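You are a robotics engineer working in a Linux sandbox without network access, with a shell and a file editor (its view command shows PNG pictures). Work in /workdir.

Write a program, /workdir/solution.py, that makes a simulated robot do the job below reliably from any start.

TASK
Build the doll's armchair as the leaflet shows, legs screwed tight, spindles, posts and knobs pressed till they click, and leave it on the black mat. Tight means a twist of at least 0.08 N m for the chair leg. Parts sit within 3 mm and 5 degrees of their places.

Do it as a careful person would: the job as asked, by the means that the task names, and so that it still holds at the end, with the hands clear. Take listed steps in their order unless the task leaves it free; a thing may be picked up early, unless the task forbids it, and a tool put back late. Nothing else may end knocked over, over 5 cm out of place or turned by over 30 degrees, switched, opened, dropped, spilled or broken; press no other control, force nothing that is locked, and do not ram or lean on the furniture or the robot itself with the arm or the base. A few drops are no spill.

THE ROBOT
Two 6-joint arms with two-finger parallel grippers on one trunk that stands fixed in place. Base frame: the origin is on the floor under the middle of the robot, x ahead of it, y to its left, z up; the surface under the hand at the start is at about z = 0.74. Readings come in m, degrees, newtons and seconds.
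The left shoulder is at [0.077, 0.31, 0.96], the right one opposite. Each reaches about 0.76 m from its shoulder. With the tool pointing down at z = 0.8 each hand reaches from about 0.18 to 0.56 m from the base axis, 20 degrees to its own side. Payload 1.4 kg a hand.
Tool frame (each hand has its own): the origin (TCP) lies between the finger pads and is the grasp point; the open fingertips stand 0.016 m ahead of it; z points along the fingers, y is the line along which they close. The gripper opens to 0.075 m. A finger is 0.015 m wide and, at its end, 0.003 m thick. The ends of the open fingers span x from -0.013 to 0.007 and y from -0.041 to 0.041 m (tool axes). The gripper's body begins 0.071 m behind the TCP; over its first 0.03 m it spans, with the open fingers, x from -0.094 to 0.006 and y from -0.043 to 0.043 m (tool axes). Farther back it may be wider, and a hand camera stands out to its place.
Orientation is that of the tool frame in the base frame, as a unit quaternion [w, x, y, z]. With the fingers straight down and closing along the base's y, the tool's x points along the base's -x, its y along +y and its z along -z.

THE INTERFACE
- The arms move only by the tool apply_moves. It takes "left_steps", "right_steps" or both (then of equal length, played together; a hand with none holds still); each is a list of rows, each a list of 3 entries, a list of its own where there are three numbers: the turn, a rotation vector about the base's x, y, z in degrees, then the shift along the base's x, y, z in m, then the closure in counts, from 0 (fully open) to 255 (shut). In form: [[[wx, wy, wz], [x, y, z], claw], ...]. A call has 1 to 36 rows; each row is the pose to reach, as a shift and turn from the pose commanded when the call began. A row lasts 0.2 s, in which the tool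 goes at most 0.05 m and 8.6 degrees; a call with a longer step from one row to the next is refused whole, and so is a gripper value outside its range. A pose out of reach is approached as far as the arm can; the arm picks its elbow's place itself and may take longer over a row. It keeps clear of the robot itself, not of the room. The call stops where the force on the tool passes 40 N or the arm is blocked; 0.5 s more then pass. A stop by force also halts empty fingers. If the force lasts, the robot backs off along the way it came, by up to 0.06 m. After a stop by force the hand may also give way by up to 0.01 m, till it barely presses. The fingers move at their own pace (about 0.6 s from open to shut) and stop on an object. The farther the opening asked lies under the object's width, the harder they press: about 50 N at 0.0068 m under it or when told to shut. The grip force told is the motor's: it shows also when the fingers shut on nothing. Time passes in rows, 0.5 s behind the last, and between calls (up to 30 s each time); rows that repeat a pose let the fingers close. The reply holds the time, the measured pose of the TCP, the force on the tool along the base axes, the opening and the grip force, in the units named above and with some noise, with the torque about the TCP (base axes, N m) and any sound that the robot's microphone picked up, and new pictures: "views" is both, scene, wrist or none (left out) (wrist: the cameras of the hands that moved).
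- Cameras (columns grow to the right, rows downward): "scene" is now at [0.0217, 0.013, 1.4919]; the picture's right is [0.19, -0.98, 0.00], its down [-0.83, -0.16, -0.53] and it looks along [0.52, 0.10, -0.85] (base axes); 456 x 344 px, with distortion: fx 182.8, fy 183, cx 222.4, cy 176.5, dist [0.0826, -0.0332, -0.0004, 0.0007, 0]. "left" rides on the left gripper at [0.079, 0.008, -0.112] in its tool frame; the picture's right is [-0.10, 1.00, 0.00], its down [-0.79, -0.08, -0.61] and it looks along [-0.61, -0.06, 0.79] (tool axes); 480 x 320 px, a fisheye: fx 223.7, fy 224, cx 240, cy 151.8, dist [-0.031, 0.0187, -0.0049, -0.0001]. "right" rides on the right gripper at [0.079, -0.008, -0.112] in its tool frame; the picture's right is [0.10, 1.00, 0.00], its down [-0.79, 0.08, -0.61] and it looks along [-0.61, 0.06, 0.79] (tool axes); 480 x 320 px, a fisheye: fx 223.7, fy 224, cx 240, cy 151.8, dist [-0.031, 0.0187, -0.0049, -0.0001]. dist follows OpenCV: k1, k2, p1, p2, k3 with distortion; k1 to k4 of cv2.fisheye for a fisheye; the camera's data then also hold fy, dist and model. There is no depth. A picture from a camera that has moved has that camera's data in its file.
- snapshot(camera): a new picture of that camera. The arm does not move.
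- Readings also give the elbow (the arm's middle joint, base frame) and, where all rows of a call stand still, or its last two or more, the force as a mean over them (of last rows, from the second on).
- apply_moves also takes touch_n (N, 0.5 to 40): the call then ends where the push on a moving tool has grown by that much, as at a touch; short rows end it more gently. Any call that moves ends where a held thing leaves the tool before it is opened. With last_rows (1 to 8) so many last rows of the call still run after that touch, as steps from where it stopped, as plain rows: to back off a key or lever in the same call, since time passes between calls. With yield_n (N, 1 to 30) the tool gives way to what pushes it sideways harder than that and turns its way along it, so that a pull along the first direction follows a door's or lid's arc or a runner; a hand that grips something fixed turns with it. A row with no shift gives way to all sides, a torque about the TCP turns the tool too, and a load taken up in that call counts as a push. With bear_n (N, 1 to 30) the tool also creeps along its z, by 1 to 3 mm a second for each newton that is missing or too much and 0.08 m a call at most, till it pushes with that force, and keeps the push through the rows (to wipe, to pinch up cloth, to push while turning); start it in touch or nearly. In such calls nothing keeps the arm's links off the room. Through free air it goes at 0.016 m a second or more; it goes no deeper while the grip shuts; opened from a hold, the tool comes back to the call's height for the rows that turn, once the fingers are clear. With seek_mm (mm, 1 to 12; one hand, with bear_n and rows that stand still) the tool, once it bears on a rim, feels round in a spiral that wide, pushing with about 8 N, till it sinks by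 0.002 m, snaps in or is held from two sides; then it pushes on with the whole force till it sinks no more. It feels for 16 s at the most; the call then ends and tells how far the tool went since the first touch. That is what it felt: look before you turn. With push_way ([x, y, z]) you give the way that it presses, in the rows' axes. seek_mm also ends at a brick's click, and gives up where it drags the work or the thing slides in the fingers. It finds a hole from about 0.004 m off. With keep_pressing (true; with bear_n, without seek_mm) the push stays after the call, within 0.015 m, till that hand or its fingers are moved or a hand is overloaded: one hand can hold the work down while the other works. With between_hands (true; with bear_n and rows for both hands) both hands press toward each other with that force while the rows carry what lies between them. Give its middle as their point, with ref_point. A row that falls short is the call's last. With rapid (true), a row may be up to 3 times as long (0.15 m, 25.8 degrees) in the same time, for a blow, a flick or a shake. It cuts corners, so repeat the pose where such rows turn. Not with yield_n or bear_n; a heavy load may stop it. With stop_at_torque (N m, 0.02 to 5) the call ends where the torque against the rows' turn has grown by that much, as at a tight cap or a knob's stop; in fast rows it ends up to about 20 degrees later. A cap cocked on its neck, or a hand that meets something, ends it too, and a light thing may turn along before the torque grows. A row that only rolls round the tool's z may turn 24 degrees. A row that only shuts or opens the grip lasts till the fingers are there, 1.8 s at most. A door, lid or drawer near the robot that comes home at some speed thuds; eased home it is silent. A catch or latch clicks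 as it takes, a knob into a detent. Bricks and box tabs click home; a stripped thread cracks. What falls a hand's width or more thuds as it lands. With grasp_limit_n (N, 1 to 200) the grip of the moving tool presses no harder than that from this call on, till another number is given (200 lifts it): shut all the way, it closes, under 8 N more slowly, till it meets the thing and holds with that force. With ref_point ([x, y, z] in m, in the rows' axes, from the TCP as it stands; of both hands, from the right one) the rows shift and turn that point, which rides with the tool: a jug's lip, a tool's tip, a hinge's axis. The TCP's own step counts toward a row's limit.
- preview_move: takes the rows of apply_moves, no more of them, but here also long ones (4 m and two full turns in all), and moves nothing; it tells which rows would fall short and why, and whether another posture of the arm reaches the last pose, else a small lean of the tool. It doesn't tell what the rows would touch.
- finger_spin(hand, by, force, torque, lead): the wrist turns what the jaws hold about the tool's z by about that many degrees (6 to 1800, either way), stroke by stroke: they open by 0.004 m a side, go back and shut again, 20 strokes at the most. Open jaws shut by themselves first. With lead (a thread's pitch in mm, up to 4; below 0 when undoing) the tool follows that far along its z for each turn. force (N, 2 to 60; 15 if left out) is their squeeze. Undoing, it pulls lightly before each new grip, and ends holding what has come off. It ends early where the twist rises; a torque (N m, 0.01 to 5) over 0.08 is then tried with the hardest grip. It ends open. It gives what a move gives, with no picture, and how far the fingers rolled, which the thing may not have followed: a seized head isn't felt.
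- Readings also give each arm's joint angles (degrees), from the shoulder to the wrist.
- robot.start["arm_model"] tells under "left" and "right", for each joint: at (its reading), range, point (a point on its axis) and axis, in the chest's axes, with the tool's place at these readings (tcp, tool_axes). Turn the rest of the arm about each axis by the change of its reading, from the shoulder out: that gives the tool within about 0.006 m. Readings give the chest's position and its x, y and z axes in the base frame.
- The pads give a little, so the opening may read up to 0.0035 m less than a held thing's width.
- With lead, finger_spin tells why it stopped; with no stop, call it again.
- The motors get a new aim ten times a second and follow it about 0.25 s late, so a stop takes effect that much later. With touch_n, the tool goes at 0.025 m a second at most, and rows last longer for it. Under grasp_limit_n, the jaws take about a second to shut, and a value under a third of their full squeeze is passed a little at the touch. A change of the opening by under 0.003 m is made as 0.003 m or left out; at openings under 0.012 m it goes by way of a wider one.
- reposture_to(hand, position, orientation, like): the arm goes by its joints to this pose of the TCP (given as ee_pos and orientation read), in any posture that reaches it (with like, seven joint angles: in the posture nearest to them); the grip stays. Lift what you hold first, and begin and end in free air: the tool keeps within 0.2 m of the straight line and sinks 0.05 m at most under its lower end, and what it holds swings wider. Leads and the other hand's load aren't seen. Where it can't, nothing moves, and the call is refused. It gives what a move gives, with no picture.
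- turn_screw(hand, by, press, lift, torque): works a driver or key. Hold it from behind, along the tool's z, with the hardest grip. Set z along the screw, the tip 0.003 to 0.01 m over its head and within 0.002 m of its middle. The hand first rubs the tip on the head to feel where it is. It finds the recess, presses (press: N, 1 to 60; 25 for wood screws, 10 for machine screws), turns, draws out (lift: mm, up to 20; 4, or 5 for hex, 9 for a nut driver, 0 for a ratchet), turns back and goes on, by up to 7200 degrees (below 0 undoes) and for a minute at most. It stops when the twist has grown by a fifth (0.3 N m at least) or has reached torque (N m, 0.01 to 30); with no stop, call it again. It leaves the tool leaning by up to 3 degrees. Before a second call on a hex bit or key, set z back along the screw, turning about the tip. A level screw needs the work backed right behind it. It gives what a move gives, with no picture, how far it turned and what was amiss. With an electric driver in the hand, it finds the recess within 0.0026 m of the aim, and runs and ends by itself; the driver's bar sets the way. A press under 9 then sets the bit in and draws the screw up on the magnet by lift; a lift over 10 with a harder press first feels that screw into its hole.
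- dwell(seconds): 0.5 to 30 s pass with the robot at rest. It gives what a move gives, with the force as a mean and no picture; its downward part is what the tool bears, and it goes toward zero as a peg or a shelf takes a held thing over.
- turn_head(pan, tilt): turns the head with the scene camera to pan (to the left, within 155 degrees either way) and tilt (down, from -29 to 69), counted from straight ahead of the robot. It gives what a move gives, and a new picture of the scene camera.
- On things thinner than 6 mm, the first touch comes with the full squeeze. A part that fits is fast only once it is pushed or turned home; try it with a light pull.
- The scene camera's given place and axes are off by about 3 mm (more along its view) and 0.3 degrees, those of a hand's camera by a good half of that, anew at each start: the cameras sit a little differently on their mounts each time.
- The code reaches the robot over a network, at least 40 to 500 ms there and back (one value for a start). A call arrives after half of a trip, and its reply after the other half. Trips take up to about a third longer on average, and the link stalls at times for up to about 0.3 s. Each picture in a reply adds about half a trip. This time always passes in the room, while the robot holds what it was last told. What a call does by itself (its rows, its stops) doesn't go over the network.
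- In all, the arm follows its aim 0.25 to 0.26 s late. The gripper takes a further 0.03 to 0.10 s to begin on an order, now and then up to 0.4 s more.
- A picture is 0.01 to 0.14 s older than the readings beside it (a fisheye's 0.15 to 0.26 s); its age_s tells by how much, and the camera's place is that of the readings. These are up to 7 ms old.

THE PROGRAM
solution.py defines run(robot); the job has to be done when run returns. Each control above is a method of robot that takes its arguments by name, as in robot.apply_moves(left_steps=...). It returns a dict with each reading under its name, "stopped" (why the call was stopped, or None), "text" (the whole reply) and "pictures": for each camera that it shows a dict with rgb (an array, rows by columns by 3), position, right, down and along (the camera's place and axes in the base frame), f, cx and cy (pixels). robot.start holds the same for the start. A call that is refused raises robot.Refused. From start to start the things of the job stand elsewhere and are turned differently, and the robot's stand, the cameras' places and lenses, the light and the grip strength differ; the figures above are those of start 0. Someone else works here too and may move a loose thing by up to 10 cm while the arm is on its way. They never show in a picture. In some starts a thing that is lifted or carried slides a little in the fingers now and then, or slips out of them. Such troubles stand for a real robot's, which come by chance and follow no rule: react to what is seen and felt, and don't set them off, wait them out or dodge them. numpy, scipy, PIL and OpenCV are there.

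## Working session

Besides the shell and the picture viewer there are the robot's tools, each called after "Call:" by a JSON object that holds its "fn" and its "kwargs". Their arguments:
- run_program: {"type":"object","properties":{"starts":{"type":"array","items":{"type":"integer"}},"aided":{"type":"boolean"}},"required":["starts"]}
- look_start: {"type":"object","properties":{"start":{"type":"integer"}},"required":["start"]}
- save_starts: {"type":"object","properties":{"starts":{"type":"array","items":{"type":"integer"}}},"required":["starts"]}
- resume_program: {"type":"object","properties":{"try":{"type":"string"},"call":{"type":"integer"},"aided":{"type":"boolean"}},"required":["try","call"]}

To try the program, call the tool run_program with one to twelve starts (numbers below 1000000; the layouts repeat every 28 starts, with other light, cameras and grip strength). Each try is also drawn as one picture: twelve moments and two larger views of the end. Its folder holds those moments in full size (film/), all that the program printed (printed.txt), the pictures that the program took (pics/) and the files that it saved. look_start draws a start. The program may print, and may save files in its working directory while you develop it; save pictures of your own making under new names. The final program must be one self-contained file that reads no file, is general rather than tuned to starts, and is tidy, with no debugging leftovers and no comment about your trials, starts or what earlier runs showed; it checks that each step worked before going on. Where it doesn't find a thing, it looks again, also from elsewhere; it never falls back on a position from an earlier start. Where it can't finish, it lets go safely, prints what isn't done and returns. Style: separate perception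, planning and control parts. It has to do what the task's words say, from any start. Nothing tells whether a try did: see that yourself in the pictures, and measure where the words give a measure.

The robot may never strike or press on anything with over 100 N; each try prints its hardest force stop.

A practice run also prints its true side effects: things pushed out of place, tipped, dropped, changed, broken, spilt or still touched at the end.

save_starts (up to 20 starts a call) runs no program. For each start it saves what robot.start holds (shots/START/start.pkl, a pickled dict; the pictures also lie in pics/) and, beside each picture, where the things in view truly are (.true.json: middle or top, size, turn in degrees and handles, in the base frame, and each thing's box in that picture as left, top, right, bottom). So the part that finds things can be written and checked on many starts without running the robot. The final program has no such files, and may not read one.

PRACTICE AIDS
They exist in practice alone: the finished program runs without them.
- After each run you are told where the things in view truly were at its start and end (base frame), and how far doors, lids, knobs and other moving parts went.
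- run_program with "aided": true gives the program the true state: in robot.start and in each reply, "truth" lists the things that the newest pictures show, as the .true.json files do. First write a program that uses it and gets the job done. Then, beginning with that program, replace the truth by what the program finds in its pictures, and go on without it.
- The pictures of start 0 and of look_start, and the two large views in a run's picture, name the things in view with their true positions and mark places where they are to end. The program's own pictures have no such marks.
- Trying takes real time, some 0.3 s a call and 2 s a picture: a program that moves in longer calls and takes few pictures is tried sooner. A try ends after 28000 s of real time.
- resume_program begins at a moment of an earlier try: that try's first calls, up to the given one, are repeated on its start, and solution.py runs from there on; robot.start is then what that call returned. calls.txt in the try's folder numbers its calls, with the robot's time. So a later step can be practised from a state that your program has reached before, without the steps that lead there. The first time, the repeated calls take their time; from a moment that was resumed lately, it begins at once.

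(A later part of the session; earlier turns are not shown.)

Call:
{"fn": "run_program", "kwargs": {"starts": [84,86,88,109,98,101,104,105,106,108,110,111]}}

```text
start 84: the program ran to its end; ended at 1758 s after 769 calls; force stops 0; side effects: none; picture: runs/020_start84/film.png
truly, at the start (base frame, m): black mat top [0.43, -0.012, 0.742], turned -90.0 degrees; chair seat middle [0.429, -0.013, 0.757], turned 90.0 degrees; chair arm middle [0.588, -0.006, 0.747], turned 4.0 degrees; chair arm middle [0.378, 0.165, 0.747], turned -130.0 degrees; crest rail middle [0.247, -0.083, 0.753], turned -99.0 degrees; chair leg middle [0.54, 0.327, 0.796], turned 90.0 degrees; chair leg middle [0.54, 0.271, 0.796], turned 90.0 degrees; chair leg middle [0.54, 0.215, 0.796], turned 90.0 degrees; chair leg middle [0.54, 0.159, 0.796], turned 90.0 degrees; dark back spindle middle [0.43, -0.202, 0.826], turned -90.0 degrees; dark back spindle middle [0.43, -0.247, 0.826], turned -90.0 degrees; dark back spindle middle [0.43, -0.293, 0.826], turned -90.0 degrees; tall back post middle [0.54, -0.296, 0.84], turned -90.0 degrees; tall back post middle [0.54, -0.345, 0.84], turned -90.0 degrees; short arm post middle [0.54, -0.2, 0.789], turned -90.0 degrees; short arm post middle [0.54, -0.248, 0.789], turned -90.0 degrees
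truly, at the end (base frame, m): chair seat middle [0.395, 0.007, 0.846], turned -105.0 degrees; chair arm middle [0.416, 0.067, 0.922], turned -105.0 degrees; chair arm middle [0.382, -0.056, 0.922], turned -105.0 degrees; crest rail middle [0.446, -0.007, 1.007], turned -105.0 degrees; chair leg middle [0.325, -0.041, 0.792], turned -121.0 degrees; chair leg middle [0.358, 0.083, 0.792], turned -150.0 degrees; chair leg middle [0.435, -0.07, 0.792], turned -45.0 degrees; dark back spindle middle [0.454, 0.022, 0.926], turned -30.0 degrees; dark back spindle middle [0.446, -0.007, 0.926], turned -2.0 degrees; dark back spindle middle [0.438, -0.036, 0.926], turned -15.0 degrees; tall back post middle [0.463, 0.055, 0.94], turned 30.0 degrees; tall back post middle [0.429, -0.069, 0.94], turned -31.0 degrees; short arm post middle [0.378, 0.078, 0.889], turned -31.0 degrees; acorn knob middle [0.686, 0.308, 0.748], turned 173.0 degrees; red finial middle [0.37, 0.595, 0.751], turned -90.0 degrees; red finial middle [0.38, 0.651, 0.751], turned -90.0 degrees
  0.18 -0.08] t[-1.   0.6 -1.1] | crest 0.82 r[ 0.23 -0.52  0.13] t[-0.1  1.2 -0.3] | seat 0.80 r[ 0.17  0.12 -0.  ] t[-0.1  0.5 -0.2]
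[740 1692s w2436] CHECKPOINT ## mounted crest
[743 1701s w2449] look 0.82/170 | l  r[-0.26  0.03 -0.04] t[0.4 1.3 1. ] | knob 0.62 r[-0.27 -0.    0.  ] t[-0.   0.4 -0. ]
[744 1703s w2451] left [0.6507 0.3284 0.7862] q [  4.  64.  56.  27.   0. -12.] lag [-0.3  0.8 -0.5 -0.  -0.4  0.2] F [-6.6 -0.7  0.7] M [ 0.02 -0.03  0.03] w 38.8 miss [-1.2  1.2  2.1] [-0.1  0.1  0.2]
[745 1703s w2453] look 0.88/183 | l  r[-0.03  0.04  0.1 ] t[0.4 0.7 0.2] | knob 0.61 r[-1.    0.01  0.  ] t[-0.   0.1 -0.3]
[746 1707s w2455] left [0.6697 0.3276 0.7632] q [  4.  73.  45.  29.   1. -13.] lag [-0.2  0.8 -0.5  0.5  0.4 -0.1] F [-8.1 -0.6 -0.1] M [-0.03 -0.05 -0.02] w 38.8 miss [ 1.2 -0.5  2.3] [-0.  -0.4  0. ]
[747 1708s w2457]   settle True [ 0.8 -0.6  1.4]
Trouble: the knob is not where it should be
[748 1712s w2460] ## TROUBLE the knob is not where it should be check_grip < take < take_as_planned < pick_up < bring < mount < persist
[752 1720s w2467] left [0.6383 0.3252 0.7986] q [  4.  60.  61.  27.   1. -13.] lag [-0.3 -1.4  1.2 -0.9  0.1 -0.4] F [ 6.9  0.  -1.5] M [0.04 0.02 0.02] w 30.0 miss [ 0.  -0.2 -5.1] [ 0.1  0.3 -0. ]
[754 1723s w2471] look 0.97/579 | l  r[ 0.06  0.13 -0.14] t[ 0.7 -2.3 -0. ]
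[754 1723s w2472] identify 0.92 knob loose [0.682 0.304 0.749] x-67 z[-0.37  0.87 -0.34]
[757 1729s w2478] look 0.01/120 | l  r[-0.04 -0.09  0.01] t[-0.8  0.3 -0.5]
[757 1729s w2479] identify 0.89 knob loose [0.716 0.306 0.749] x-81 z[-0.14  0.93 -0.34]
[757 1729s w2479] ##  inspect [0.675 0.328 0.749] True knob loose [0.716 0.306 0.749] x-81 z[-0.14  0.93 -0.34]
Trouble: no way to bring the knob to its place
[757 1729s w2480] ## TROUBLE no way to bring the knob to its place plan_carry < bring < mount < persist
Trouble: no way to bring the knob to its place
[759 1734s w2484] ## TROUBLE no way to bring the knob to its place plan_carry < bring < mount < persist
Trouble: no way to bring the knob to its place
[761 1737s w2487] ## TROUBLE no way to bring the knob to its place plan_carry < bring < mount < persist
Trouble: no way to bring the knob to its place
[763 1740s w2492] ## TROUBLE no way to bring the knob to its place plan_carry < bring < mount < persist
Trouble: no way to bring the knob to its place
[765 1743s w2496] ## GIVING UP no way to bring the knob to its place
[769 1758s w2508] ## undone ['2 x knob']
[769 1758s w2508] ## END cpu 156

start 86: the program ran to its end; ended at 1960 s after 874 calls; force stops 0; side effects: none; picture: runs/020_start86/film.png
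truly, at the start (base frame, m): black mat top [0.38, 0.088, 0.742], turned -90.0 degrees; chair seat middle [0.393, 0.091, 0.757], turned 104.0 degrees; chair arm middle [0.27, 0.351, 0.747], turned 19.0 degrees; chair arm middle [0.591, 0.468, 0.747], turned -37.0 degrees; crest rail middle [0.446, -0.186, 0.753], turned 88.0 degrees; chair leg middle [0.49, 0.427, 0.796], turned 90.0 degrees; chair leg middle [0.49, 0.371, 0.796], turned 90.0 degrees; chair leg middle [0.49, 0.315, 0.796], turned 90.0 degrees; chair leg middle [0.49, 0.259, 0.796], turned 90.0 degrees; dark back spindle middle [0.38, -0.101, 0.826], turned -90.0 degrees; dark back spindle middle [0.38, -0.147, 0.826], turned -90.0 degrees; dark back spindle middle [0.38, -0.193, 0.826], turned -90.0 degrees; tall back post middle [0.49, -0.196, 0.84], turned -90.0 degrees; tall back post middle [0.49, -0.244, 0.84], turned -90.0 degrees; short arm post middle [0.49, -0.1, 0.789], turned -90.0 degrees; short arm post middle [0.49, -0.148, 0.789], turned -90.0 degrees
truly, at the end (base frame, m): chair seat middle [0.361, 0.067, 0.846], turned -88.0 degrees; chair arm middle [0.367, 0.003, 0.922], turned -88.0 degrees; chair arm middle [0.363, 0.131, 0.922], turned -88.0 degrees; crest rail middle [0.414, 0.068, 1.007], turned 92.0 degrees; chair leg middle [0.308, 0.001, 0.792], turned -72.0 degrees; chair leg middle [0.304, 0.129, 0.792], turned -118.0 degrees; dark back spindle middle [0.413, 0.098, 0.926], turned -42.0 degrees; dark back spindle middle [0.414, 0.068, 0.926], turned -14.0 degrees; dark back spindle middle [0.415, 0.038, 0.926], turned -28.0 degrees; tall back post middle [0.411, 0.132, 0.94], turned 16.0 degrees; tall back post middle [0.416, 0.004, 0.94], turned -32.0 degrees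; acorn knob middle [0.416, 0.004, 1.034], turned 135.0 degrees; acorn knob middle [0.411, 0.132, 1.034], turned 146.0 degrees; red finial middle [0.32, 0.695, 0.751], turned -90.0 degrees; turned pillar middle [0.465, 0.71, 0.827], turned -90.0 degrees; bowl foot middle [0.5, -0.605, 0.754], turned -90.0 degrees
 -0.1  0.2] | r  r[-0.05 -0.04 -0.02] t[-0.4  0.8  0.2] | knob 0.76 r[ 0.04 -0.26 -0.56] t[-0.8 -0.1  0.1] | seat 0.75 r[-0.01  0.08 -0.09] t[ 0.6 -0.3 -0.1]
[856 1912s w2922] left [0.4113 0.1342 1.0453] q [-24. -22. 152. -39.  -3.  -1.] lag [-0.7  0.8  0.7 -1.5  0.8  0.6] F [-0.7 -0.3  1.9] M [0.07 0.12 0.02] w 17.6 miss [ 0.  -0.3 -1.2] [ 0.2  0.5 -0.2]
[858 1912s w2924] look 0.81/619 0.88/242 | l  r[ 0.   -0.12  0.18] t[ 0.5 -0.2 -0.1] | r  r[ 0.08  0.08 -0.  ] t[ 0.1 -0.2  0.1] | knob 0.77 r[ 0.47 -0.48  0.68] t[0.1 0.2 0.4] | seat 0.82 r[-0.04  0.1   0.02] t[-0.4  0.3  0.1]
[859 1914s w2926]   settle True knob pins [[-0.3, -0.4, 13.7]] tilt [-0.2  0.1 -0.5] F [-0.3 -1.   1.5] click False
[860 1916s w2931] left [0.4123 0.1346 1.0394] q [-23. -21. 154. -44.  -5.  -2.] lag [-0.8  0.7  0.5  0.4  0.9  0.7] F [-0.2  1.   0.2] M [-0.07 -0.06  0.02] w 17.6 miss [ 1.2 -0.5  5.3] [-0.6 -1.1 -0.2]
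[860 1916s w2931]   rel knob pins [[1.5, 0.1, 10.5]] tilt [ 0.  -1.3 -0.2] F [-0.2  1.   0.2] click False
[860 1916s w2931] ##   landed 12.0 knob pins [[1.5, 0.1, 10.5]] tilt [ 0.  -1.3 -0.2] F [-0.2  1.   0.2] click False
[862 1927s w2959] left [0.4116 0.137  1.0317] q [-23. -21. 154. -41.  -5.  -1.] lag [-0.2 -0.5  0.3 -1.3 -0.6  0.3] F [ 2.6 -1.4  0.8] M [0.   0.   0.06] w 17.6 miss [ 0.5  1.9 -4.4] [0.6 0.6 0.2]
[862 1927s w2959]   rel knob pins [[-0.6, 2.0, 2.4]] tilt [0.2 0.8 0.2] F [ 2.6 -1.4  0.8] click False
[862 1927s w2959] ##   scrubbed knob pins [[-0.6, 2.0, 2.4]] tilt [0.2 0.8 0.2] F [ 2.6 -1.4  0.8] click False
[862 1927s w2959] ##  engaged 12.0 knob pins [[-0.6, 2.0, 2.4]] tilt [0.2 0.8 0.2] F [ 2.6 -1.4  0.8] click False
[863 1930s w2965] left [0.413  0.1364 1.032 ] q [-23. -20. 155. -44.  -4.  -2.] lag [-0.8  0.9  0.8 -0.9 -0.4 -0.5] F [-0.3  1.6  2.9] M [0.08 0.07 0.02] w 17.6 miss [1.9 1.3 3.9] [-0.3 -0.5  0.5]
[863 1930s w2965]   rel knob pins [[1.1, 2.1, 3.0]] tilt [-0.  -0.6  0.5] F [-0.3  1.6  2.9] click False
[864 1937s w2980] apply_moves heard: snap
[864 1937s w2980] ##   push 19.0 knob pins [[0.4, 2.1, 1.8]] tilt [-0.  -0.9  0.5] F [ 0.6  1.4 -1. ] click True 
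[867 1945s w2989] left [0.3655 0.1606 1.034 ] q [-22. -38. 163. -35.  -7.  -2.] lag [-0.2 -0.1  0.8  0.2  0.1  0.2] F [ 1.9 -1.9  0.4] M [-0.03 -0.04  0.05] w 29.7 miss [-0.1 -0.2  4.3] [-0.3 -0.5 -0.4]
[867 1945s w2989] CHECKPOINT ## mounted knob
[872 1958s w2998] look 0.80/646 | seat 0.73 r[0.   0.01 0.17] t[2.1 2.5 0.1]
[874 1960s w3000] ## undone []
[874 1960s w3000] ## END cpu 258

start 88: the program ran to its end; ended at 2014 s after 889 calls; force stops 0; side effects: none; picture: runs/020_start88/film.png
truly, at the start (base frame, m): black mat top [0.43, -0.012, 0.742], turned -90.0 degrees; chair seat middle [0.45, -0.012, 0.757], turned 90.0 degrees; chair arm middle [0.333, 0.307, 0.747], turned 134.0 degrees; chair arm middle [0.51, 0.386, 0.747], turned 86.0 degrees; crest rail middle [0.314, -0.323, 0.753], turned 145.0 degrees; chair leg middle [0.54, 0.327, 0.796], turned 90.0 degrees; chair leg middle [0.54, 0.271, 0.796], turned 90.0 degrees; chair leg middle [0.54, 0.215, 0.796], turned 90.0 degrees; chair leg middle [0.54, 0.159, 0.796], turned 90.0 degrees; dark back spindle middle [0.43, -0.202, 0.826], turned -90.0 degrees; dark back spindle middle [0.43, -0.247, 0.826], turned -90.0 degrees; dark back spindle middle [0.43, -0.293, 0.826], turned -90.0 degrees; tall back post middle [0.54, -0.296, 0.84], turned -90.0 degrees; tall back post middle [0.54, -0.345, 0.84], turned -90.0 degrees; short arm post middle [0.54, -0.2, 0.789], turned -90.0 degrees; short arm post middle [0.54, -0.248, 0.789], turned -90.0 degrees
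truly, at the end (base frame, m): chair seat middle [0.442, -0.001, 0.846], turned -135.0 degrees; chair arm middle [0.491, 0.041, 0.922], turned -135.0 degrees; chair arm middle [0.4, -0.05, 0.922], turned -135.0 degrees; crest rail middle [0.48, -0.038, 1.007], turned -135.0 degrees; chair leg middle [0.358, -0.008, 0.792], turned -135.0 degrees; chair leg middle [0.448, 0.083, 0.792], turned -180.0 degrees; chair leg middle [0.439, -0.088, 0.792], turned -75.0 degrees; dark back spindle middle [0.501, -0.017, 0.926], turned -60.0 degrees; dark back spindle middle [0.48, -0.038, 0.926], turned -29.0 degrees; dark back spindle middle [0.459, -0.059, 0.926], turned -44.0 degrees; tall back post middle [0.525, 0.007, 0.94], turned -31.0 degrees; tall back post middle [0.435, -0.084, 0.94], turned -49.0 degrees; short arm post middle [0.463, 0.069, 0.889], turned -45.0 degrees; short arm post middle [0.373, -0.022, 0.889], turned -45.0 degrees; acorn knob middle [0.525, 0.007, 1.034], turned 135.0 degrees; acorn knob middle [0.435, -0.084, 1.034], turned 155.0 degrees
.2 -0.4] F [-0.3 -0.1  2.2] M [ 0.    0.06 -0.01] w 37.8 miss [-1.3  1.7 -1.3] [0.4 0.4 0.2]
[863 1954s w2823]   settle True [-1.4  1.4 -1.1]
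[864 1955s w2824] ##  took left  knob held [0.265 0.171 0.749] x101 z[ 0.2  -0.98 -0.  ] lean 0 w 17.6
[865 1958s w2827] left [0.2665 0.173  0.7937] q [-36.  18. 131.  33.  -1.  40.] lag [ 0.1 -0.4 -0.5  0.1 -0.1  0.1] F [ 0.   0.5 -2.7] M [-0.03 -0.05  0.03] w 17.6 miss [ 2.5 -2.2  1.9] [-0.2 -0.3 -0.2]
[871 1976s w2854] look 0.69/499 0.84/797 | l  r[-0.06  0.14  0.04] t[-1.2  0.9 -0.2] | r  r[ 0.04 -0.14 -0.45] t[ 1.4 -0.2 -0.3] | knob 0.74 r[-0.33 -0.45  0.58] t[ 0.6  0.  -0.1] | seat 0.77 r[0.07 0.11 0.01] t[-1.7 -0.3  0.1]
[872 1978s w2857] left [ 0.4235 -0.0855  1.0458] q [-57.  19. 113. -39.  42.  -3.] lag [ 0.1  1.   0.8 -1.6 -0.6 -0.2] F [ 1.1 -0.9  2.1] M [ 0.07  0.02 -0.01] w 17.6 miss [ 0.3 -1.1 -0.2] [0.3 0.3 0.1]
[874 1978s w2860] look 0.69/547 0.83/798 | l  r[-0.08  0.06  0.1 ] t[ 0.4 -0.1  0.1] | r  r[0.01 0.01 0.02] t[0.2 0.2 0.2] | knob 0.77 r[0.82 0.55 0.08] t[-0.1  0.1 -0.2] | seat 0.77 r[0.01 0.01 0.1 ] t[-0.   0.   0.3]
[876 1981s w2863]   settle True knob pins [[-0.1, 0.0, 14.4]] tilt [-0.   0.   0.1] F [-1.   1.4 -2.1] click False
[877 1983s w2867] left [ 0.4237 -0.0848  1.0345] q [-57.  20. 115. -43.  42.  -3.] lag [ 0.3  1.   0.5 -1.  -0.2 -0. ] F [-0.8 -0.4  0.9] M [0.05 0.06 0.  ] w 17.6 miss [ 0.3 -0.3 -0. ] [-0.   0.   0.1]
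[877 1983s w2867]   rel knob pins [[0.3, -0.2, 5.0]] tilt [-0.   0.   0.1] F [-0.8 -0.4  0.9] click False
[877 1983s w2867] ##  engaged 12.0 knob pins [[0.3, -0.2, 5.0]] tilt [-0.   0.   0.1] F [-0.8 -0.4  0.9] click False
[878 1984s w2871] left [ 0.4239 -0.0852  1.0312] q [-57.  20. 115. -45.  42.  -3.] lag [ 0.3  1.2  0.4 -0.4 -0.4  0.1] F [-0.1  0.5  2.4] M [0.05 0.05 0.06] w 17.6 miss [ 0.4 -0.7  2.8] [-0.4 -0.4 -0.1]
[878 1984s w2871]   rel knob pins [[0.7, -0.7, 1.8]] tilt [-0.2 -0.5 -0.1] F [-0.1  0.5  2.4] click False
[879 1992s w2891] apply_moves heard: snap
[879 1992s w2891] ##   push 19.0 knob pins [[1.1, -0.8, 0.6]] tilt [-0.4 -0.7 -0.3] F [-0.9  0.2  1.9] click True 
[882 1998s w2898] left [ 0.3736 -0.0719  1.0293] q [-62.  14. 125. -49.  47.  -3.] lag [-0.4 -0.4  0.3 -0.6  0.5  0.3] F [ 2.7 -2.   0.6] M [ 0.08  0.05 -0.02] w 29.6 miss [-0.2 -0.5  1.4] [-0.4 -0.1 -0.1]
[882 1998s w2898] CHECKPOINT ## mounted knob
[887 2012s w2909] look 0.83/737 | seat 0.74 r[-0.01 -0.01 -0.07] t[0.9 0.4 0.1]
[889 2014s w2911] ## undone []
[889 2014s w2911] ## END cpu 222

start 109: the program ran to its end; ended at 2418 s after 974 calls; force stops 2, the hardest at 46 N; side effects: none; picture: runs/020_start109/film.png
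truly, at the start (base frame, m): black mat top [0.33, 0.138, 0.742], turned -90.0 degrees; chair seat middle [0.311, 0.143, 0.757], turned 83.0 degrees; chair arm middle [0.318, 0.426, 0.747], turned -56.0 degrees; chair arm middle [0.57, 0.482, 0.747], turned -21.0 degrees; crest rail middle [0.291, -0.262, 0.753], turned -22.0 degrees; chair leg middle [0.44, 0.477, 0.796], turned 90.0 degrees; chair leg middle [0.44, 0.421, 0.796], turned 90.0 degrees; chair leg middle [0.44, 0.365, 0.796], turned 90.0 degrees; chair leg middle [0.44, 0.309, 0.796], turned 90.0 degrees; dark back spindle middle [0.33, -0.051, 0.826], turned -90.0 degrees; dark back spindle middle [0.33, -0.097, 0.826], turned -90.0 degrees; dark back spindle middle [0.33, -0.143, 0.826], turned -90.0 degrees; tall back post middle [0.44, -0.146, 0.84], turned -90.0 degrees; tall back post middle [0.44, -0.194, 0.84], turned -90.0 degrees; short arm post middle [0.44, -0.05, 0.789], turned -90.0 degrees; short arm post middle [0.44, -0.098, 0.789], turned -90.0 degrees
truly, at the end (base frame, m): chair seat middle [0.33, 0.133, 0.846], turned -26.0 degrees; chair arm middle [0.389, 0.109, 0.922], turned -26.0 degrees; chair arm middle [0.274, 0.165, 0.922], turned -25.0 degrees; crest rail middle [0.353, 0.181, 1.007], turned 154.0 degrees; chair leg middle [0.364, 0.056, 0.792], turned -20.0 degrees; chair leg middle [0.248, 0.111, 0.792], turned 125.0 degrees; chair leg middle [0.298, 0.214, 0.792], turned -56.0 degrees; dark back spindle middle [0.38, 0.168, 0.926], turned -26.0 degrees; dark back spindle middle [0.353, 0.181, 0.926], turned -26.0 degrees; dark back spindle middle [0.326, 0.194, 0.926], turned -57.0 degrees; tall back post middle [0.41, 0.153, 0.94], turned -57.0 degrees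; tall back post middle [0.295, 0.208, 0.94], turned -55.0 degrees; short arm post middle [0.372, 0.074, 0.889], turned -101.0 degrees; short arm post middle [0.257, 0.129, 0.889], turned -56.0 degrees; acorn knob middle [0.41, 0.153, 1.034], turned -116.0 degrees; acorn knob middle [0.295, 0.208, 1.034], turned 99.0 degrees
7: the arm would meet the robot's body; short by 0.006 m and 1.0 degrees)
[946 2359s w3431] look 0.81/351 0.78/390 | l  r[ 0.01 -0.54  0.19] t[-1.7  0.5 -1.2] | r  r[-0.05 -0.01  0.04] t[ 0.5 -0.1 -0.4] | knob 0.69 r[-0.6   1.36 -0.12] t[-0.3 -0.2  0. ] | seat 0.79 r[0.1  0.2  0.54] t[ 1.5  0.4 -0.1]
[948 2365s w3443] left [0.2614 0.2279 1.0721] q [-19. -61. 133.  41.  -4.   2.] lag [-0.8 -0.8 -0.2  0.1  0.3 -0.1] F [-0.6 -1.7 -3. ] M [-0.03 -0.03  0.06] w 29.8 miss [ 0.4  1.9 -0.2] [ 0.  -0.4  0.1]
[950 2365s w3448] look 0.81/285 0.77/396 | l  r[ 0.15 -0.11  0.05] t[-0.1  0.2 -2. ] | r  r[-0.03 -0.    0.02] t[ 0.  -0.3 -0. ] | knob 0.73 r[ 0.7  -0.27 -0.  ] t[ 0.2 -0.3  3. ] | seat 0.77 r[0.01 0.01 0.09] t[-0.3 -0.1 -0. ]
Trouble: the knob is not home
[950 2365s w3448] ## TROUBLE the knob is not home verify < insert < mount < persist
[956 2380s w3469] look 0.90/216 | l  r[ 0.1   0.37 -0.19] t[-0.   1.1  0. ] | knob 0.74 r[-0.32 -0.32 -0.  ] t[-0.2 -0.1 -0.2]
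[957 2383s w3472] left [0.2765 0.2211 1.0625] q [-20. -41. 120.  52.  -4.   2.] lag [-1.4 -0.5  2.1 -2.2  1.3 -0.2] F [1.4 1.9 2. ] M [ 0.03  0.1  -0.05] w 36.8 miss [-0.3  2.2  1.8] [-0.5  0.4  1.1]
[958 2383s w3474] look 0.89/213 | l  r[-0.08 -0.13 -0.01] t[ 0.2  0.1 -0. ] | knob 0.74 r[-0.24 -0.27 -0.  ] t[ 0.   0.2 -0.1]
[959 2386s w3478] left [0.2949 0.2117 1.0406] q [-21. -39. 125.  45.  -3.   2.] lag [-0.5  0.6  1.6 -1.9  0.4  0.2] F [0.9 1.3 1.4] M [0.03 0.09 0.  ] w 36.8 miss [-0.5  1.4  0.2] [-0.1  0.   1. ]
[962 2390s w3484]   settle False [0.3 0.1 1.7]
[963 2392s w3489] ##  took left  knob held [0.303 0.206 1.035] x-26 z[-0.02  0.01  1.  ] lean 46 w 17.6
[964 2393s w3496] left [0.2962 0.2108 1.0414] q [-20. -39. 125.  44.  -4.   3.] lag [-0.   0.8  1.1 -0.1 -0.3  0.7] F [-2.1 -1.4  2. ] M [0.06 0.06 0.06] w 17.6 miss [0.2 0.4 2.9] [-0.5 -0.5  0.3]
[964 2393s w3496]   rel knob pins [[0.2, 0.4, 2.0]] tilt [-0.3 -0.7  0.3] F [-2.1 -1.4  2. ] click False
[965 2401s w3527] apply_moves heard: snap
[965 2401s w3527] ##   push 19.0 knob pins [[-0.7, 0.8, 0.9]] tilt [-0.4 -0.3 -0.1] F [-1.5 -1.4 -0.5] click True 
[968 2408s w3544] left [0.2617 0.2301 1.0811] q [-16. -43. 117.  57.  -7.   5.] lag [-1.  -0.7  0.7 -0.4  0.4  0.5] F [-0.4 -1.8 -2.9] M [-0.01 -0.1   0.08] w 29.4 miss [-0.3  1.9  4.3] [-0.8 -0.6  0.6]
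[968 2408s w3544] CHECKPOINT ## mounted knob
[972 2415s w3554] look 0.78/708 | seat 0.71 r[-0.04 -0.03  0.24] t[1.1 1.5 0. ]
[974 2418s w3557] ## undone []
[974 2418s w3557] ## END cpu 224

start 98: the program ran to its end; ended at 1898 s after 841 calls; force stops 0; side effects: none; picture: runs/020_start98/film.png
truly, at the start (base frame, m): black mat top [0.43, 0.088, 0.742], turned -90.0 degrees; chair seat middle [0.417, 0.094, 0.757], turned 99.0 degrees; chair arm middle [0.285, 0.384, 0.747], turned 42.0 degrees; chair arm middle [0.411, 0.507, 0.747], turned -113.0 degrees; crest rail middle [0.291, -0.209, 0.753], turned 90.0 degrees; chair leg middle [0.54, 0.427, 0.796], turned 90.0 degrees; chair leg middle [0.54, 0.371, 0.796], turned 90.0 degrees; chair leg middle [0.54, 0.315, 0.796], turned 90.0 degrees; chair leg middle [0.54, 0.259, 0.796], turned 90.0 degrees; dark back spindle middle [0.43, -0.101, 0.826], turned -90.0 degrees; dark back spindle middle [0.43, -0.147, 0.826], turned -90.0 degrees; dark back spindle middle [0.43, -0.193, 0.826], turned -90.0 degrees; tall back post middle [0.54, -0.196, 0.84], turned -90.0 degrees; tall back post middle [0.54, -0.244, 0.84], turned -90.0 degrees; short arm post middle [0.54, -0.1, 0.789], turned -90.0 degrees; short arm post middle [0.54, -0.148, 0.789], turned -90.0 degrees
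truly, at the end (base frame, m): chair seat middle [0.438, 0.079, 0.846], turned -132.0 degrees; chair arm middle [0.485, 0.123, 0.922], turned -133.0 degrees; chair arm middle [0.398, 0.029, 0.922], turned -133.0 degrees; crest rail middle [0.477, 0.044, 1.007], turned 48.0 degrees; chair leg middle [0.354, 0.069, 0.792], turned -117.0 degrees; chair leg middle [0.441, 0.164, 0.792], turned -162.0 degrees; chair leg middle [0.439, -0.008, 0.792], turned -177.0 degrees; dark back spindle middle [0.498, 0.066, 0.926], turned -57.0 degrees; dark back spindle middle [0.477, 0.043, 0.926], turned -43.0 degrees; dark back spindle middle [0.457, 0.021, 0.926], turned -56.0 degrees; tall back post middle [0.521, 0.091, 0.94], turned -28.0 degrees; tall back post middle [0.434, -0.004, 0.94], turned -44.0 degrees; short arm post middle [0.456, 0.15, 0.889], turned -58.0 degrees; short arm post middle [0.369, 0.056, 0.889], turned -58.0 degrees; acorn knob middle [0.434, -0.004, 1.034], turned -77.0 degrees; acorn knob middle [0.521, 0.091, 1.034], turned -164.0 degrees
 r  r[0.02 0.11 0.03] t[-0.2 -0.1 -0.5] | knob 0.69 r[-3.41 -0.24  3.47] t[ 0.7 -0.  -5.2] | seat 0.72 r[0.01 0.16 1.29] t[-2.6 -0.2  0.2]
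[819 1849s w2724] right [ 0.4302 -0.0072  1.0538] q [ 35.   3. 103.  14.  11.  -4.] lag [-0.5 -0.8 -0.1  0.7 -0.4  1.2] F [1.3 0.2 1.5] M [-0.04  0.05  0.02] w 17.8 miss [ 0.8 -0.9 -1.1] [-0.2 -0.4  0.2]
[821 1849s w2727] look 0.70/384 0.71/442 | l  r[-0.02  0.07 -0.04] t[-0.   0.6 -0.6] | r  r[ 0.09 -0.07  0.09] t[ 0.1 -0.8 -0.4] | knob 0.63 r[0.04 1.56 0.08] t[-0.5  0.  -0.3] | seat 0.67 r[ 0.09 -0.07  0.09] t[-0.1 -0.2  0.1]
[825 1854s w2733]   settle False knob pins [[0.6, -0.5, 15.5]] tilt [-0.2  0.   0.1] F [1.8 2.1 0.2] click False
[826 1856s w2737] right [ 0.4309 -0.005   1.0476] q [ 35.   2. 107.   8.  11.  -3.] lag [ 0.1 -0.9  0.2  1.4 -0.1  0.9] F [ 2.5 -0.2  3.3] M [-0.09  0.06  0.04] w 17.8 miss [1.9 1.5 4.6] [ 0.6 -1.2  0.1]
[826 1856s w2737]   rel knob pins [[2.8, -0.5, 9.8]] tilt [-0.5 -1.2  0.1] F [ 2.5 -0.2  3.3] click False
[826 1856s w2737] ##   landed 12.0 knob pins [[2.8, -0.5, 9.8]] tilt [-0.5 -1.2  0.1] F [ 2.5 -0.2  3.3] click False
[828 1866s w2759] right [ 0.4285 -0.006   1.0397] q [ 35.   3. 107.   9.  11.  -4.] lag [-0.2 -1.6 -0.1  0.5 -0.2  0.9] F [1.1 1.4 1.8] M [-0.03  0.06 -0.05] w 17.8 miss [-0.6  0.6 -5.4] [-0.4  0.3  0.5]
[828 1866s w2759]   rel knob pins [[-0.2, 0.9, 1.5]] tilt [-0.1  0.5  0.5] F [1.1 1.4 1.8] click False
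[828 1866s w2759] ##   scrubbed knob pins [[-0.2, 0.9, 1.5]] tilt [-0.1  0.5  0.5] F [1.1 1.4 1.8] click False
[828 1866s w2759] ##  engaged 12.0 knob pins [[-0.2, 0.9, 1.5]] tilt [-0.1  0.5  0.5] F [1.1 1.4 1.8] click False
[829 1868s w2764] right [ 0.4306 -0.0054  1.0405] q [ 35.   3. 107.   8.  11.  -4.] lag [-0.5 -1.3  0.8  0.3 -0.4  1.1] F [1.6 0.9 1.8] M [-0.03  0.05  0.01] w 17.8 miss [1.5 1.1 3.5] [ 0.1 -0.6  0.3]
[829 1868s w2764]   rel knob pins [[2.0, -0.4, 2.6]] tilt [-0.4 -0.5  0.3] F [1.6 0.9 1.8] click False
[830 1875s w2781] apply_moves heard: snap
[830 1875s w2781] ##   push 19.0 knob pins [[0.9, -0.7, 0.7]] tilt [-0.4 -0.7  0.1] F [ 0.2  0.8 -0.4] click True 
[833 1882s w2790] right [ 0.3996 -0.0409  1.0582] q [ 33.  -7. 113.  13.  13.  -5.] lag [-0.6 -1.6 -0.3  2.1  0.2  0.5] F [1.4 1.8 0.8] M [ 0.07 -0.06 -0.03] w 29.6 miss [-0.1  0.4 -5.5] [-0.3  0.3  0.4]
[833 1882s w2790] CHECKPOINT ## mounted knob
[839 1895s w2799] look 0.82/768 | seat 0.72 r[-0.02 -0.02 -0.  ] t[ 1.4 -0.   0.1]
[841 1898s w2801] ## undone []
[841 1898s w2801] ## END cpu 197

start 101: the program ran to its end; ended at 1998 s after 829 calls; force stops 0; side effects: none; picture: runs/020_start101/film.png
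truly, at the start (base frame, m): black mat top [0.48, -0.062, 0.742], turned -90.0 degrees; chair seat middle [0.481, -0.072, 0.757], turned 89.0 degrees; chair arm middle [0.306, 0.069, 0.747], turned -178.0 degrees; chair arm middle [0.478, 0.298, 0.747], turned -99.0 degrees; crest rail middle [0.299, -0.236, 0.753], turned 87.0 degrees; chair leg middle [0.59, 0.277, 0.796], turned 90.0 degrees; chair leg middle [0.59, 0.221, 0.796], turned 90.0 degrees; chair leg middle [0.59, 0.165, 0.796], turned 90.0 degrees; chair leg middle [0.59, 0.109, 0.796], turned 90.0 degrees; dark back spindle middle [0.48, -0.252, 0.826], turned -90.0 degrees; dark back spindle middle [0.48, -0.297, 0.826], turned -90.0 degrees; dark back spindle middle [0.48, -0.343, 0.826], turned -90.0 degrees; tall back post middle [0.59, -0.346, 0.84], turned -90.0 degrees; tall back post middle [0.59, -0.395, 0.84], turned -90.0 degrees; short arm post middle [0.59, -0.25, 0.789], turned -90.0 degrees; short arm post middle [0.59, -0.298, 0.789], turned -90.0 degrees
truly, at the end (base frame, m): black mat top [0.48, -0.062, 0.742], turned -90.0 degrees; chair seat middle [0.458, -0.075, 0.846], turned -122.0 degrees; chair arm middle [0.429, -0.132, 0.922], turned -122.0 degrees; chair arm middle [0.496, -0.024, 0.922], turned -122.0 degrees; crest rail middle [0.504, -0.103, 1.007], turned 58.0 degrees; chair leg middle [0.378, -0.101, 0.792], turned -121.0 degrees; chair leg middle [0.445, 0.008, 0.792], turned -92.0 degrees; chair leg middle [0.475, -0.161, 0.792], turned -92.0 degrees; chair leg middle [0.542, -0.052, 0.792], turned -77.0 degrees; dark back spindle middle [0.519, -0.078, 0.926], turned -47.0 degrees; dark back spindle middle [0.503, -0.103, 0.926], turned -19.0 degrees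; dark back spindle middle [0.487, -0.129, 0.926], turned -33.0 degrees; tall back post middle [0.537, -0.049, 0.94], turned -2.0 degrees; tall back post middle [0.469, -0.158, 0.94], turned -32.0 degrees; short arm post middle [0.462, -0.002, 0.889], turned -48.0 degrees; short arm post middle [0.395, -0.111, 0.889], turned -47.0 degrees
.2] click False
[807 1947s w2728] ##   landed 12.0 knob pins [[5.8, -2.4, 12.5]] tilt [-0.2 -1.8 -0. ] F [ 2.1 -2.1  4.2] click False
[809 1958s w2750] left [ 0.5251 -0.0448  1.0437] q [-37.  28.  74.  17.   5.  -4.] lag [ 0.5 -0.2  0.1  0.2 -0.7 -0.1] F [ 1.7 -2.6  3.6] M [ 0.05  0.01 -0.02] w 17.8 miss [ 0.2 -1.8  3.6] [-0.3 -0.6 -0.1]
[809 1958s w2750]   rel knob pins [[1.3, -1.4, 10.8]] tilt [ 0.  -0.7 -0.1] F [ 1.7 -2.6  3.6] click False
[809 1958s w2750] ##   scrubbed knob pins [[1.3, -1.4, 10.8]] tilt [ 0.  -0.7 -0.1] F [ 1.7 -2.6  3.6] click False
[810 1960s w2754] left [ 0.5258 -0.0448  1.0528] q [-37.  29.  72.  19.   5.  -4.] lag [ 0.5  0.9 -1.   0.8 -0.6 -0.3] F [-7.3  5.4 -3.4] M [-0.07 -0.07  0.02] w 17.8 miss [ 0.9 -1.8  3.8] [-0.3 -0.4 -0.2]
[810 1960s w2754]   rel knob pins [[1.8, -1.1, 19.9]] tilt [-0.  -0.5 -0.2] F [-7.3  5.4 -3.4] click False
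[812 1960s w2756] look 0.69/602 0.81/270 | l  r[ 0.01 -0.06  0.03] t[ 0.  -0.2 -0.5] | r  r[-0.04 -0.    0.01] t[-0.2 -0.3 -0.1] | knob 0.79 r[-1.32  0.98 -0.54] t[ 0.3 -0.4  0.2] | seat 0.70 r[-0.02  0.   -0.16] t[ 0.7  0.4 -0. ]
[816 1966s w2762]   settle False knob pins [[1.2, 0.4, 17.1]] tilt [-0.2 -0.4  0.1] F [ 2.2 -0.9  2.6] click False
[817 1968s w2766] left [ 0.5263 -0.0431  1.0369] q [-37.  28.  76.  15.   6.  -4.] lag [ 0.   0.6  0.3 -0.2 -0.5  0.1] F [-3.4  3.6 -0.7] M [-0.08 -0.01  0.  ] w 17.8 miss [ 0.9 -0.2 -0.8] [0. 0. 0.]
[817 1968s w2766]   rel knob pins [[0.9, 0.3, 4.2]] tilt [-0.  0.  0.] F [-3.4  3.6 -0.7] click False
[817 1968s w2766] ##  engaged 12.0 knob pins [[0.9, 0.3, 4.2]] tilt [-0.  0.  0.] F [-3.4  3.6 -0.7] click False
[818 1970s w2769] left [ 0.5268 -0.044   1.0353] q [-37.  28.  78.  12.   6.  -3.] lag [-0.2 -0.1 -0.1  0.8 -0.3 -0.1] F [ 2.7 -1.2  2.8] M [0.04 0.05 0.01] w 17.8 miss [ 1.4 -1.1  3.7] [-0.4 -0.9 -0.2]
[818 1970s w2769]   rel knob pins [[2.0, -0.2, 2.9]] tilt [ 0.1 -1.  -0.2] F [ 2.7 -1.2  2.8] click False
[819 1977s w2786] apply_moves heard: snap
[819 1977s w2786] ##   push 19.0 knob pins [[1.2, -1.2, 1.4]] tilt [ 0.5 -0.9 -0.1] F [ 1.8 -2.5  1.1] click True 
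[822 1984s w2794] left [ 0.4853 -0.0214  1.0553] q [-38.  17.  88.  13.   7.  -4.] lag [-0.1 -0.5 -0.2  1.2 -0.  -0.6] F [ 3.9 -2.4  0.8] M [-0.04 -0.04 -0.04] w 30.0 miss [ 0.3 -0.6 -2.3] [-0.   0.   0.1]
[822 1984s w2794] CHECKPOINT ## mounted knob
[827 1995s w2803] look 0.84/743 | seat 0.74 r[-0.02  0.01  0.13] t[ 0.7 -0.9  0.1]
[829 1998s w2806] ## undone []
[829 1998s w2806] ## END cpu 169

start 104: the program ran to its end; ended at 2167 s after 854 calls; force stops 0; side effects: none; picture: runs/020_start104/film.png
truly, at the start (base frame, m): black mat top [0.43, -0.012, 0.742], turned -90.0 degrees; chair seat middle [0.407, 0.004, 0.757], turned 86.0 degrees; chair arm middle [0.285, 0.187, 0.747], turned -110.0 degrees; chair arm middle [0.38, 0.296, 0.747], turned -67.0 degrees; crest rail middle [0.32, -0.372, 0.753], turned -123.0 degrees; chair leg middle [0.54, 0.327, 0.796], turned 90.0 degrees; chair leg middle [0.54, 0.271, 0.796], turned 90.0 degrees; chair leg middle [0.54, 0.215, 0.796], turned 90.0 degrees; chair leg middle [0.54, 0.159, 0.796], turned 90.0 degrees; dark back spindle middle [0.43, -0.202, 0.826], turned -90.0 degrees; dark back spindle middle [0.43, -0.247, 0.826], turned -90.0 degrees; dark back spindle middle [0.43, -0.293, 0.826], turned -90.0 degrees; tall back post middle [0.54, -0.296, 0.84], turned -90.0 degrees; tall back post middle [0.54, -0.345, 0.84], turned -90.0 degrees; short arm post middle [0.54, -0.2, 0.789], turned -90.0 degrees; short arm post middle [0.54, -0.248, 0.789], turned -90.0 degrees
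truly, at the end (base frame, m): chair seat middle [0.431, -0.011, 0.846], turned -137.0 degrees; chair arm middle [0.481, 0.029, 0.922], turned -137.0 degrees; chair arm middle [0.388, -0.058, 0.922], turned -137.0 degrees; crest rail middle [0.467, -0.049, 1.007], turned -137.0 degrees; chair leg middle [0.347, -0.015, 0.792], turned -136.0 degrees; chair leg middle [0.44, 0.073, 0.792], turned 179.0 degrees; chair leg middle [0.425, -0.098, 0.792], turned -77.0 degrees; dark back spindle middle [0.49, -0.029, 0.926], turned -61.0 degrees; dark back spindle middle [0.468, -0.05, 0.926], turned -32.0 degrees; dark back spindle middle [0.446, -0.07, 0.926], turned -46.0 degrees; tall back post middle [0.514, -0.006, 0.94], turned -2.0 degrees; tall back post middle [0.421, -0.094, 0.94], turned -48.0 degrees; short arm post middle [0.454, 0.058, 0.889], turned -47.0 degrees; short arm post middle [0.361, -0.03, 0.889], turned -47.0 degrees; acorn knob middle [0.421, -0.094, 1.034], turned 90.0 degrees; acorn knob middle [0.514, -0.006, 1.034], turned -18.0 degrees
he commanded pose is now the measured one
[827 2106s w2873] look 0.71/606 0.85/288 | l  r[-0.14 -0.85  0.15] t[ 0.1 -0.3  0.2] | r  r[0.01 0.02 0.01] t[ 0.1  0.3 -0. ] | knob 0.62 r[-0.74  4.6  -6.67] t[-0.9 -1.3  1.2] | seat 0.75 r[ 0.09  0.31 -0.93] t[ 0.6 -0.3  0.2]
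[829 2113s w2883] left [ 0.4114 -0.0406  1.0204] q [-32.   9. 123. -33. -44.  11.] lag [ 0.6 -1.9  1.7 -4.4 -0.7 -0.9] F [ 2.5 -2.2 -0.1] M [ 0.01 -0.01  0.04] w 30.0 miss [  0.7  -2.  -14.3] [ 2.3  1.8 -0.5]
[831 2113s w2885] look 0.76/709 0.86/391 | l  r[-0.04  0.13  0.16] t[ 1.  -1.4 -0.3] | r  r[-0.04  0.03  0.02] t[-0.2 -0.3 -0. ] | knob 0.76 r[ 1.15 -0.04  0.  ] t[ 0.7 -0.3  3.2] | seat 0.78 r[-0.11 -0.14 -0.2 ] t[-0.1  0.4  0.1]
Trouble: the knob is not home
[831 2113s w2885] ## TROUBLE the knob is not home verify < insert < mount < persist
[838 2130s w2897] look 0.88/107 | r  r[0.03 0.11 0.04] t[-1.   0.3 -0.7] | knob 0.66 r[-0.23  0.09 -0.  ] t[-0.   0.  -0.2]
[839 2133s w2898] right [ 0.3955 -0.1205  1.0518] q [ 21. -14. 120.  17.  19. -12.] lag [ 0.7  1.2 -0.4 -1.4 -0.7  0.7] F [-1.4 -0.7 -0.3] M [-0.03  0.01  0.06] w 37.0 miss [-2.9 -1.4 -1.1] [-0.2  0.4  0.1]
[840 2133s w2900] look 0.92/102 | r  r[0.04 0.08 0.05] t[ 0.5 -0.1  0.2] | knob 0.80 r[ 0.01  0.12 -0.  ] t[0.1 0.1 0. ]
[841 2136s w2902] right [ 0.4154 -0.1035  1.0391] q [ 23.  -9. 119.  13.  18. -11.] lag [ 1.   1.2 -1.2 -1.3 -1.3  0.9] F [-2.1 -1.6 -1.6] M [-0.02  0.06  0.05] w 37.0 miss [-1.3 -1.8  0.1] [-0.   0.1  0.4]
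[842 2138s w2902]   settle True [0.4 1.3 0.8]
[843 2139s w2904] ##  took right  knob held [ 0.423 -0.094  1.036] x44 z[-0.02  0.    1.  ] lean 61 w 17.8
[844 2141s w2909] right [ 0.418  -0.1002  1.0401] q [ 23.  -8. 118.  12.  18. -10.] lag [-0.1  1.6 -1.2  0.6  0.3  0.8] F [-3.3 -0.1  0.5] M [ 0.04 -0.1  -0.03] w 17.8 miss [-0.3 -0.2  4.2] [ 0.2 -0.8  0.2]
[844 2141s w2909]   rel knob pins [[-0.1, -0.0, 3.3]] tilt [-0.4 -0.7  0.2] F [-3.3 -0.1  0.5] click False
[845 2149s w2931] apply_moves heard: snap
[845 2149s w2931] ##   push 19.0 knob pins [[0.0, -0.5, 2.1]] tilt [ 0.2 -0.4  0.2] F [-2.3 -0.7 -0.2] click True 
[848 2156s w2941] right [ 0.3835 -0.1335  1.067 ] q [ 19. -18. 119.  22.  21. -12.] lag [-0.   0.4  0.1  0.2  0.4  0.1] F [1.3 2.1 1.3] M [ 0.   -0.06 -0.03] w 30.0 miss [-1.9 -1.4  2.4] [ 0.  -0.4 -0. ]
[848 2156s w2941] CHECKPOINT ## mounted knob
[852 2163s w2949] look 0.81/845 | seat 0.73 r[-0.04 -0.03 -0.07] t[0.3 0.4 0. ]
[854 2166s w2952] ## undone []
[854 2166s w2953] ## END cpu 182

start 105: the program ran to its end; ended at 1880 s after 841 calls; force stops 0; side effects: none; picture: runs/020_start105/film.png
truly, at the start (base frame, m): black mat top [0.43, -0.012, 0.742], turned -90.0 degrees; chair seat middle [0.427, -0.013, 0.757], turned 88.0 degrees; chair arm middle [0.302, 0.145, 0.747], turned 123.0 degrees; chair arm middle [0.307, 0.275, 0.747], turned -155.0 degrees; crest rail middle [0.327, -0.222, 0.753], turned -23.0 degrees; chair leg middle [0.54, 0.327, 0.796], turned 90.0 degrees; chair leg middle [0.54, 0.271, 0.796], turned 90.0 degrees; chair leg middle [0.54, 0.215, 0.796], turned 90.0 degrees; chair leg middle [0.54, 0.159, 0.796], turned 90.0 degrees; dark back spindle middle [0.43, -0.202, 0.826], turned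 -90.0 degrees; dark back spindle middle [0.43, -0.247, 0.826], turned -90.0 degrees; dark back spindle middle [0.43, -0.293, 0.826], turned -90.0 degrees; tall back post middle [0.54, -0.296, 0.84], turned -90.0 degrees; tall back post middle [0.54, -0.345, 0.84], turned -90.0 degrees; short arm post middle [0.54, -0.2, 0.789], turned -90.0 degrees; short arm post middle [0.54, -0.248, 0.789], turned -90.0 degrees
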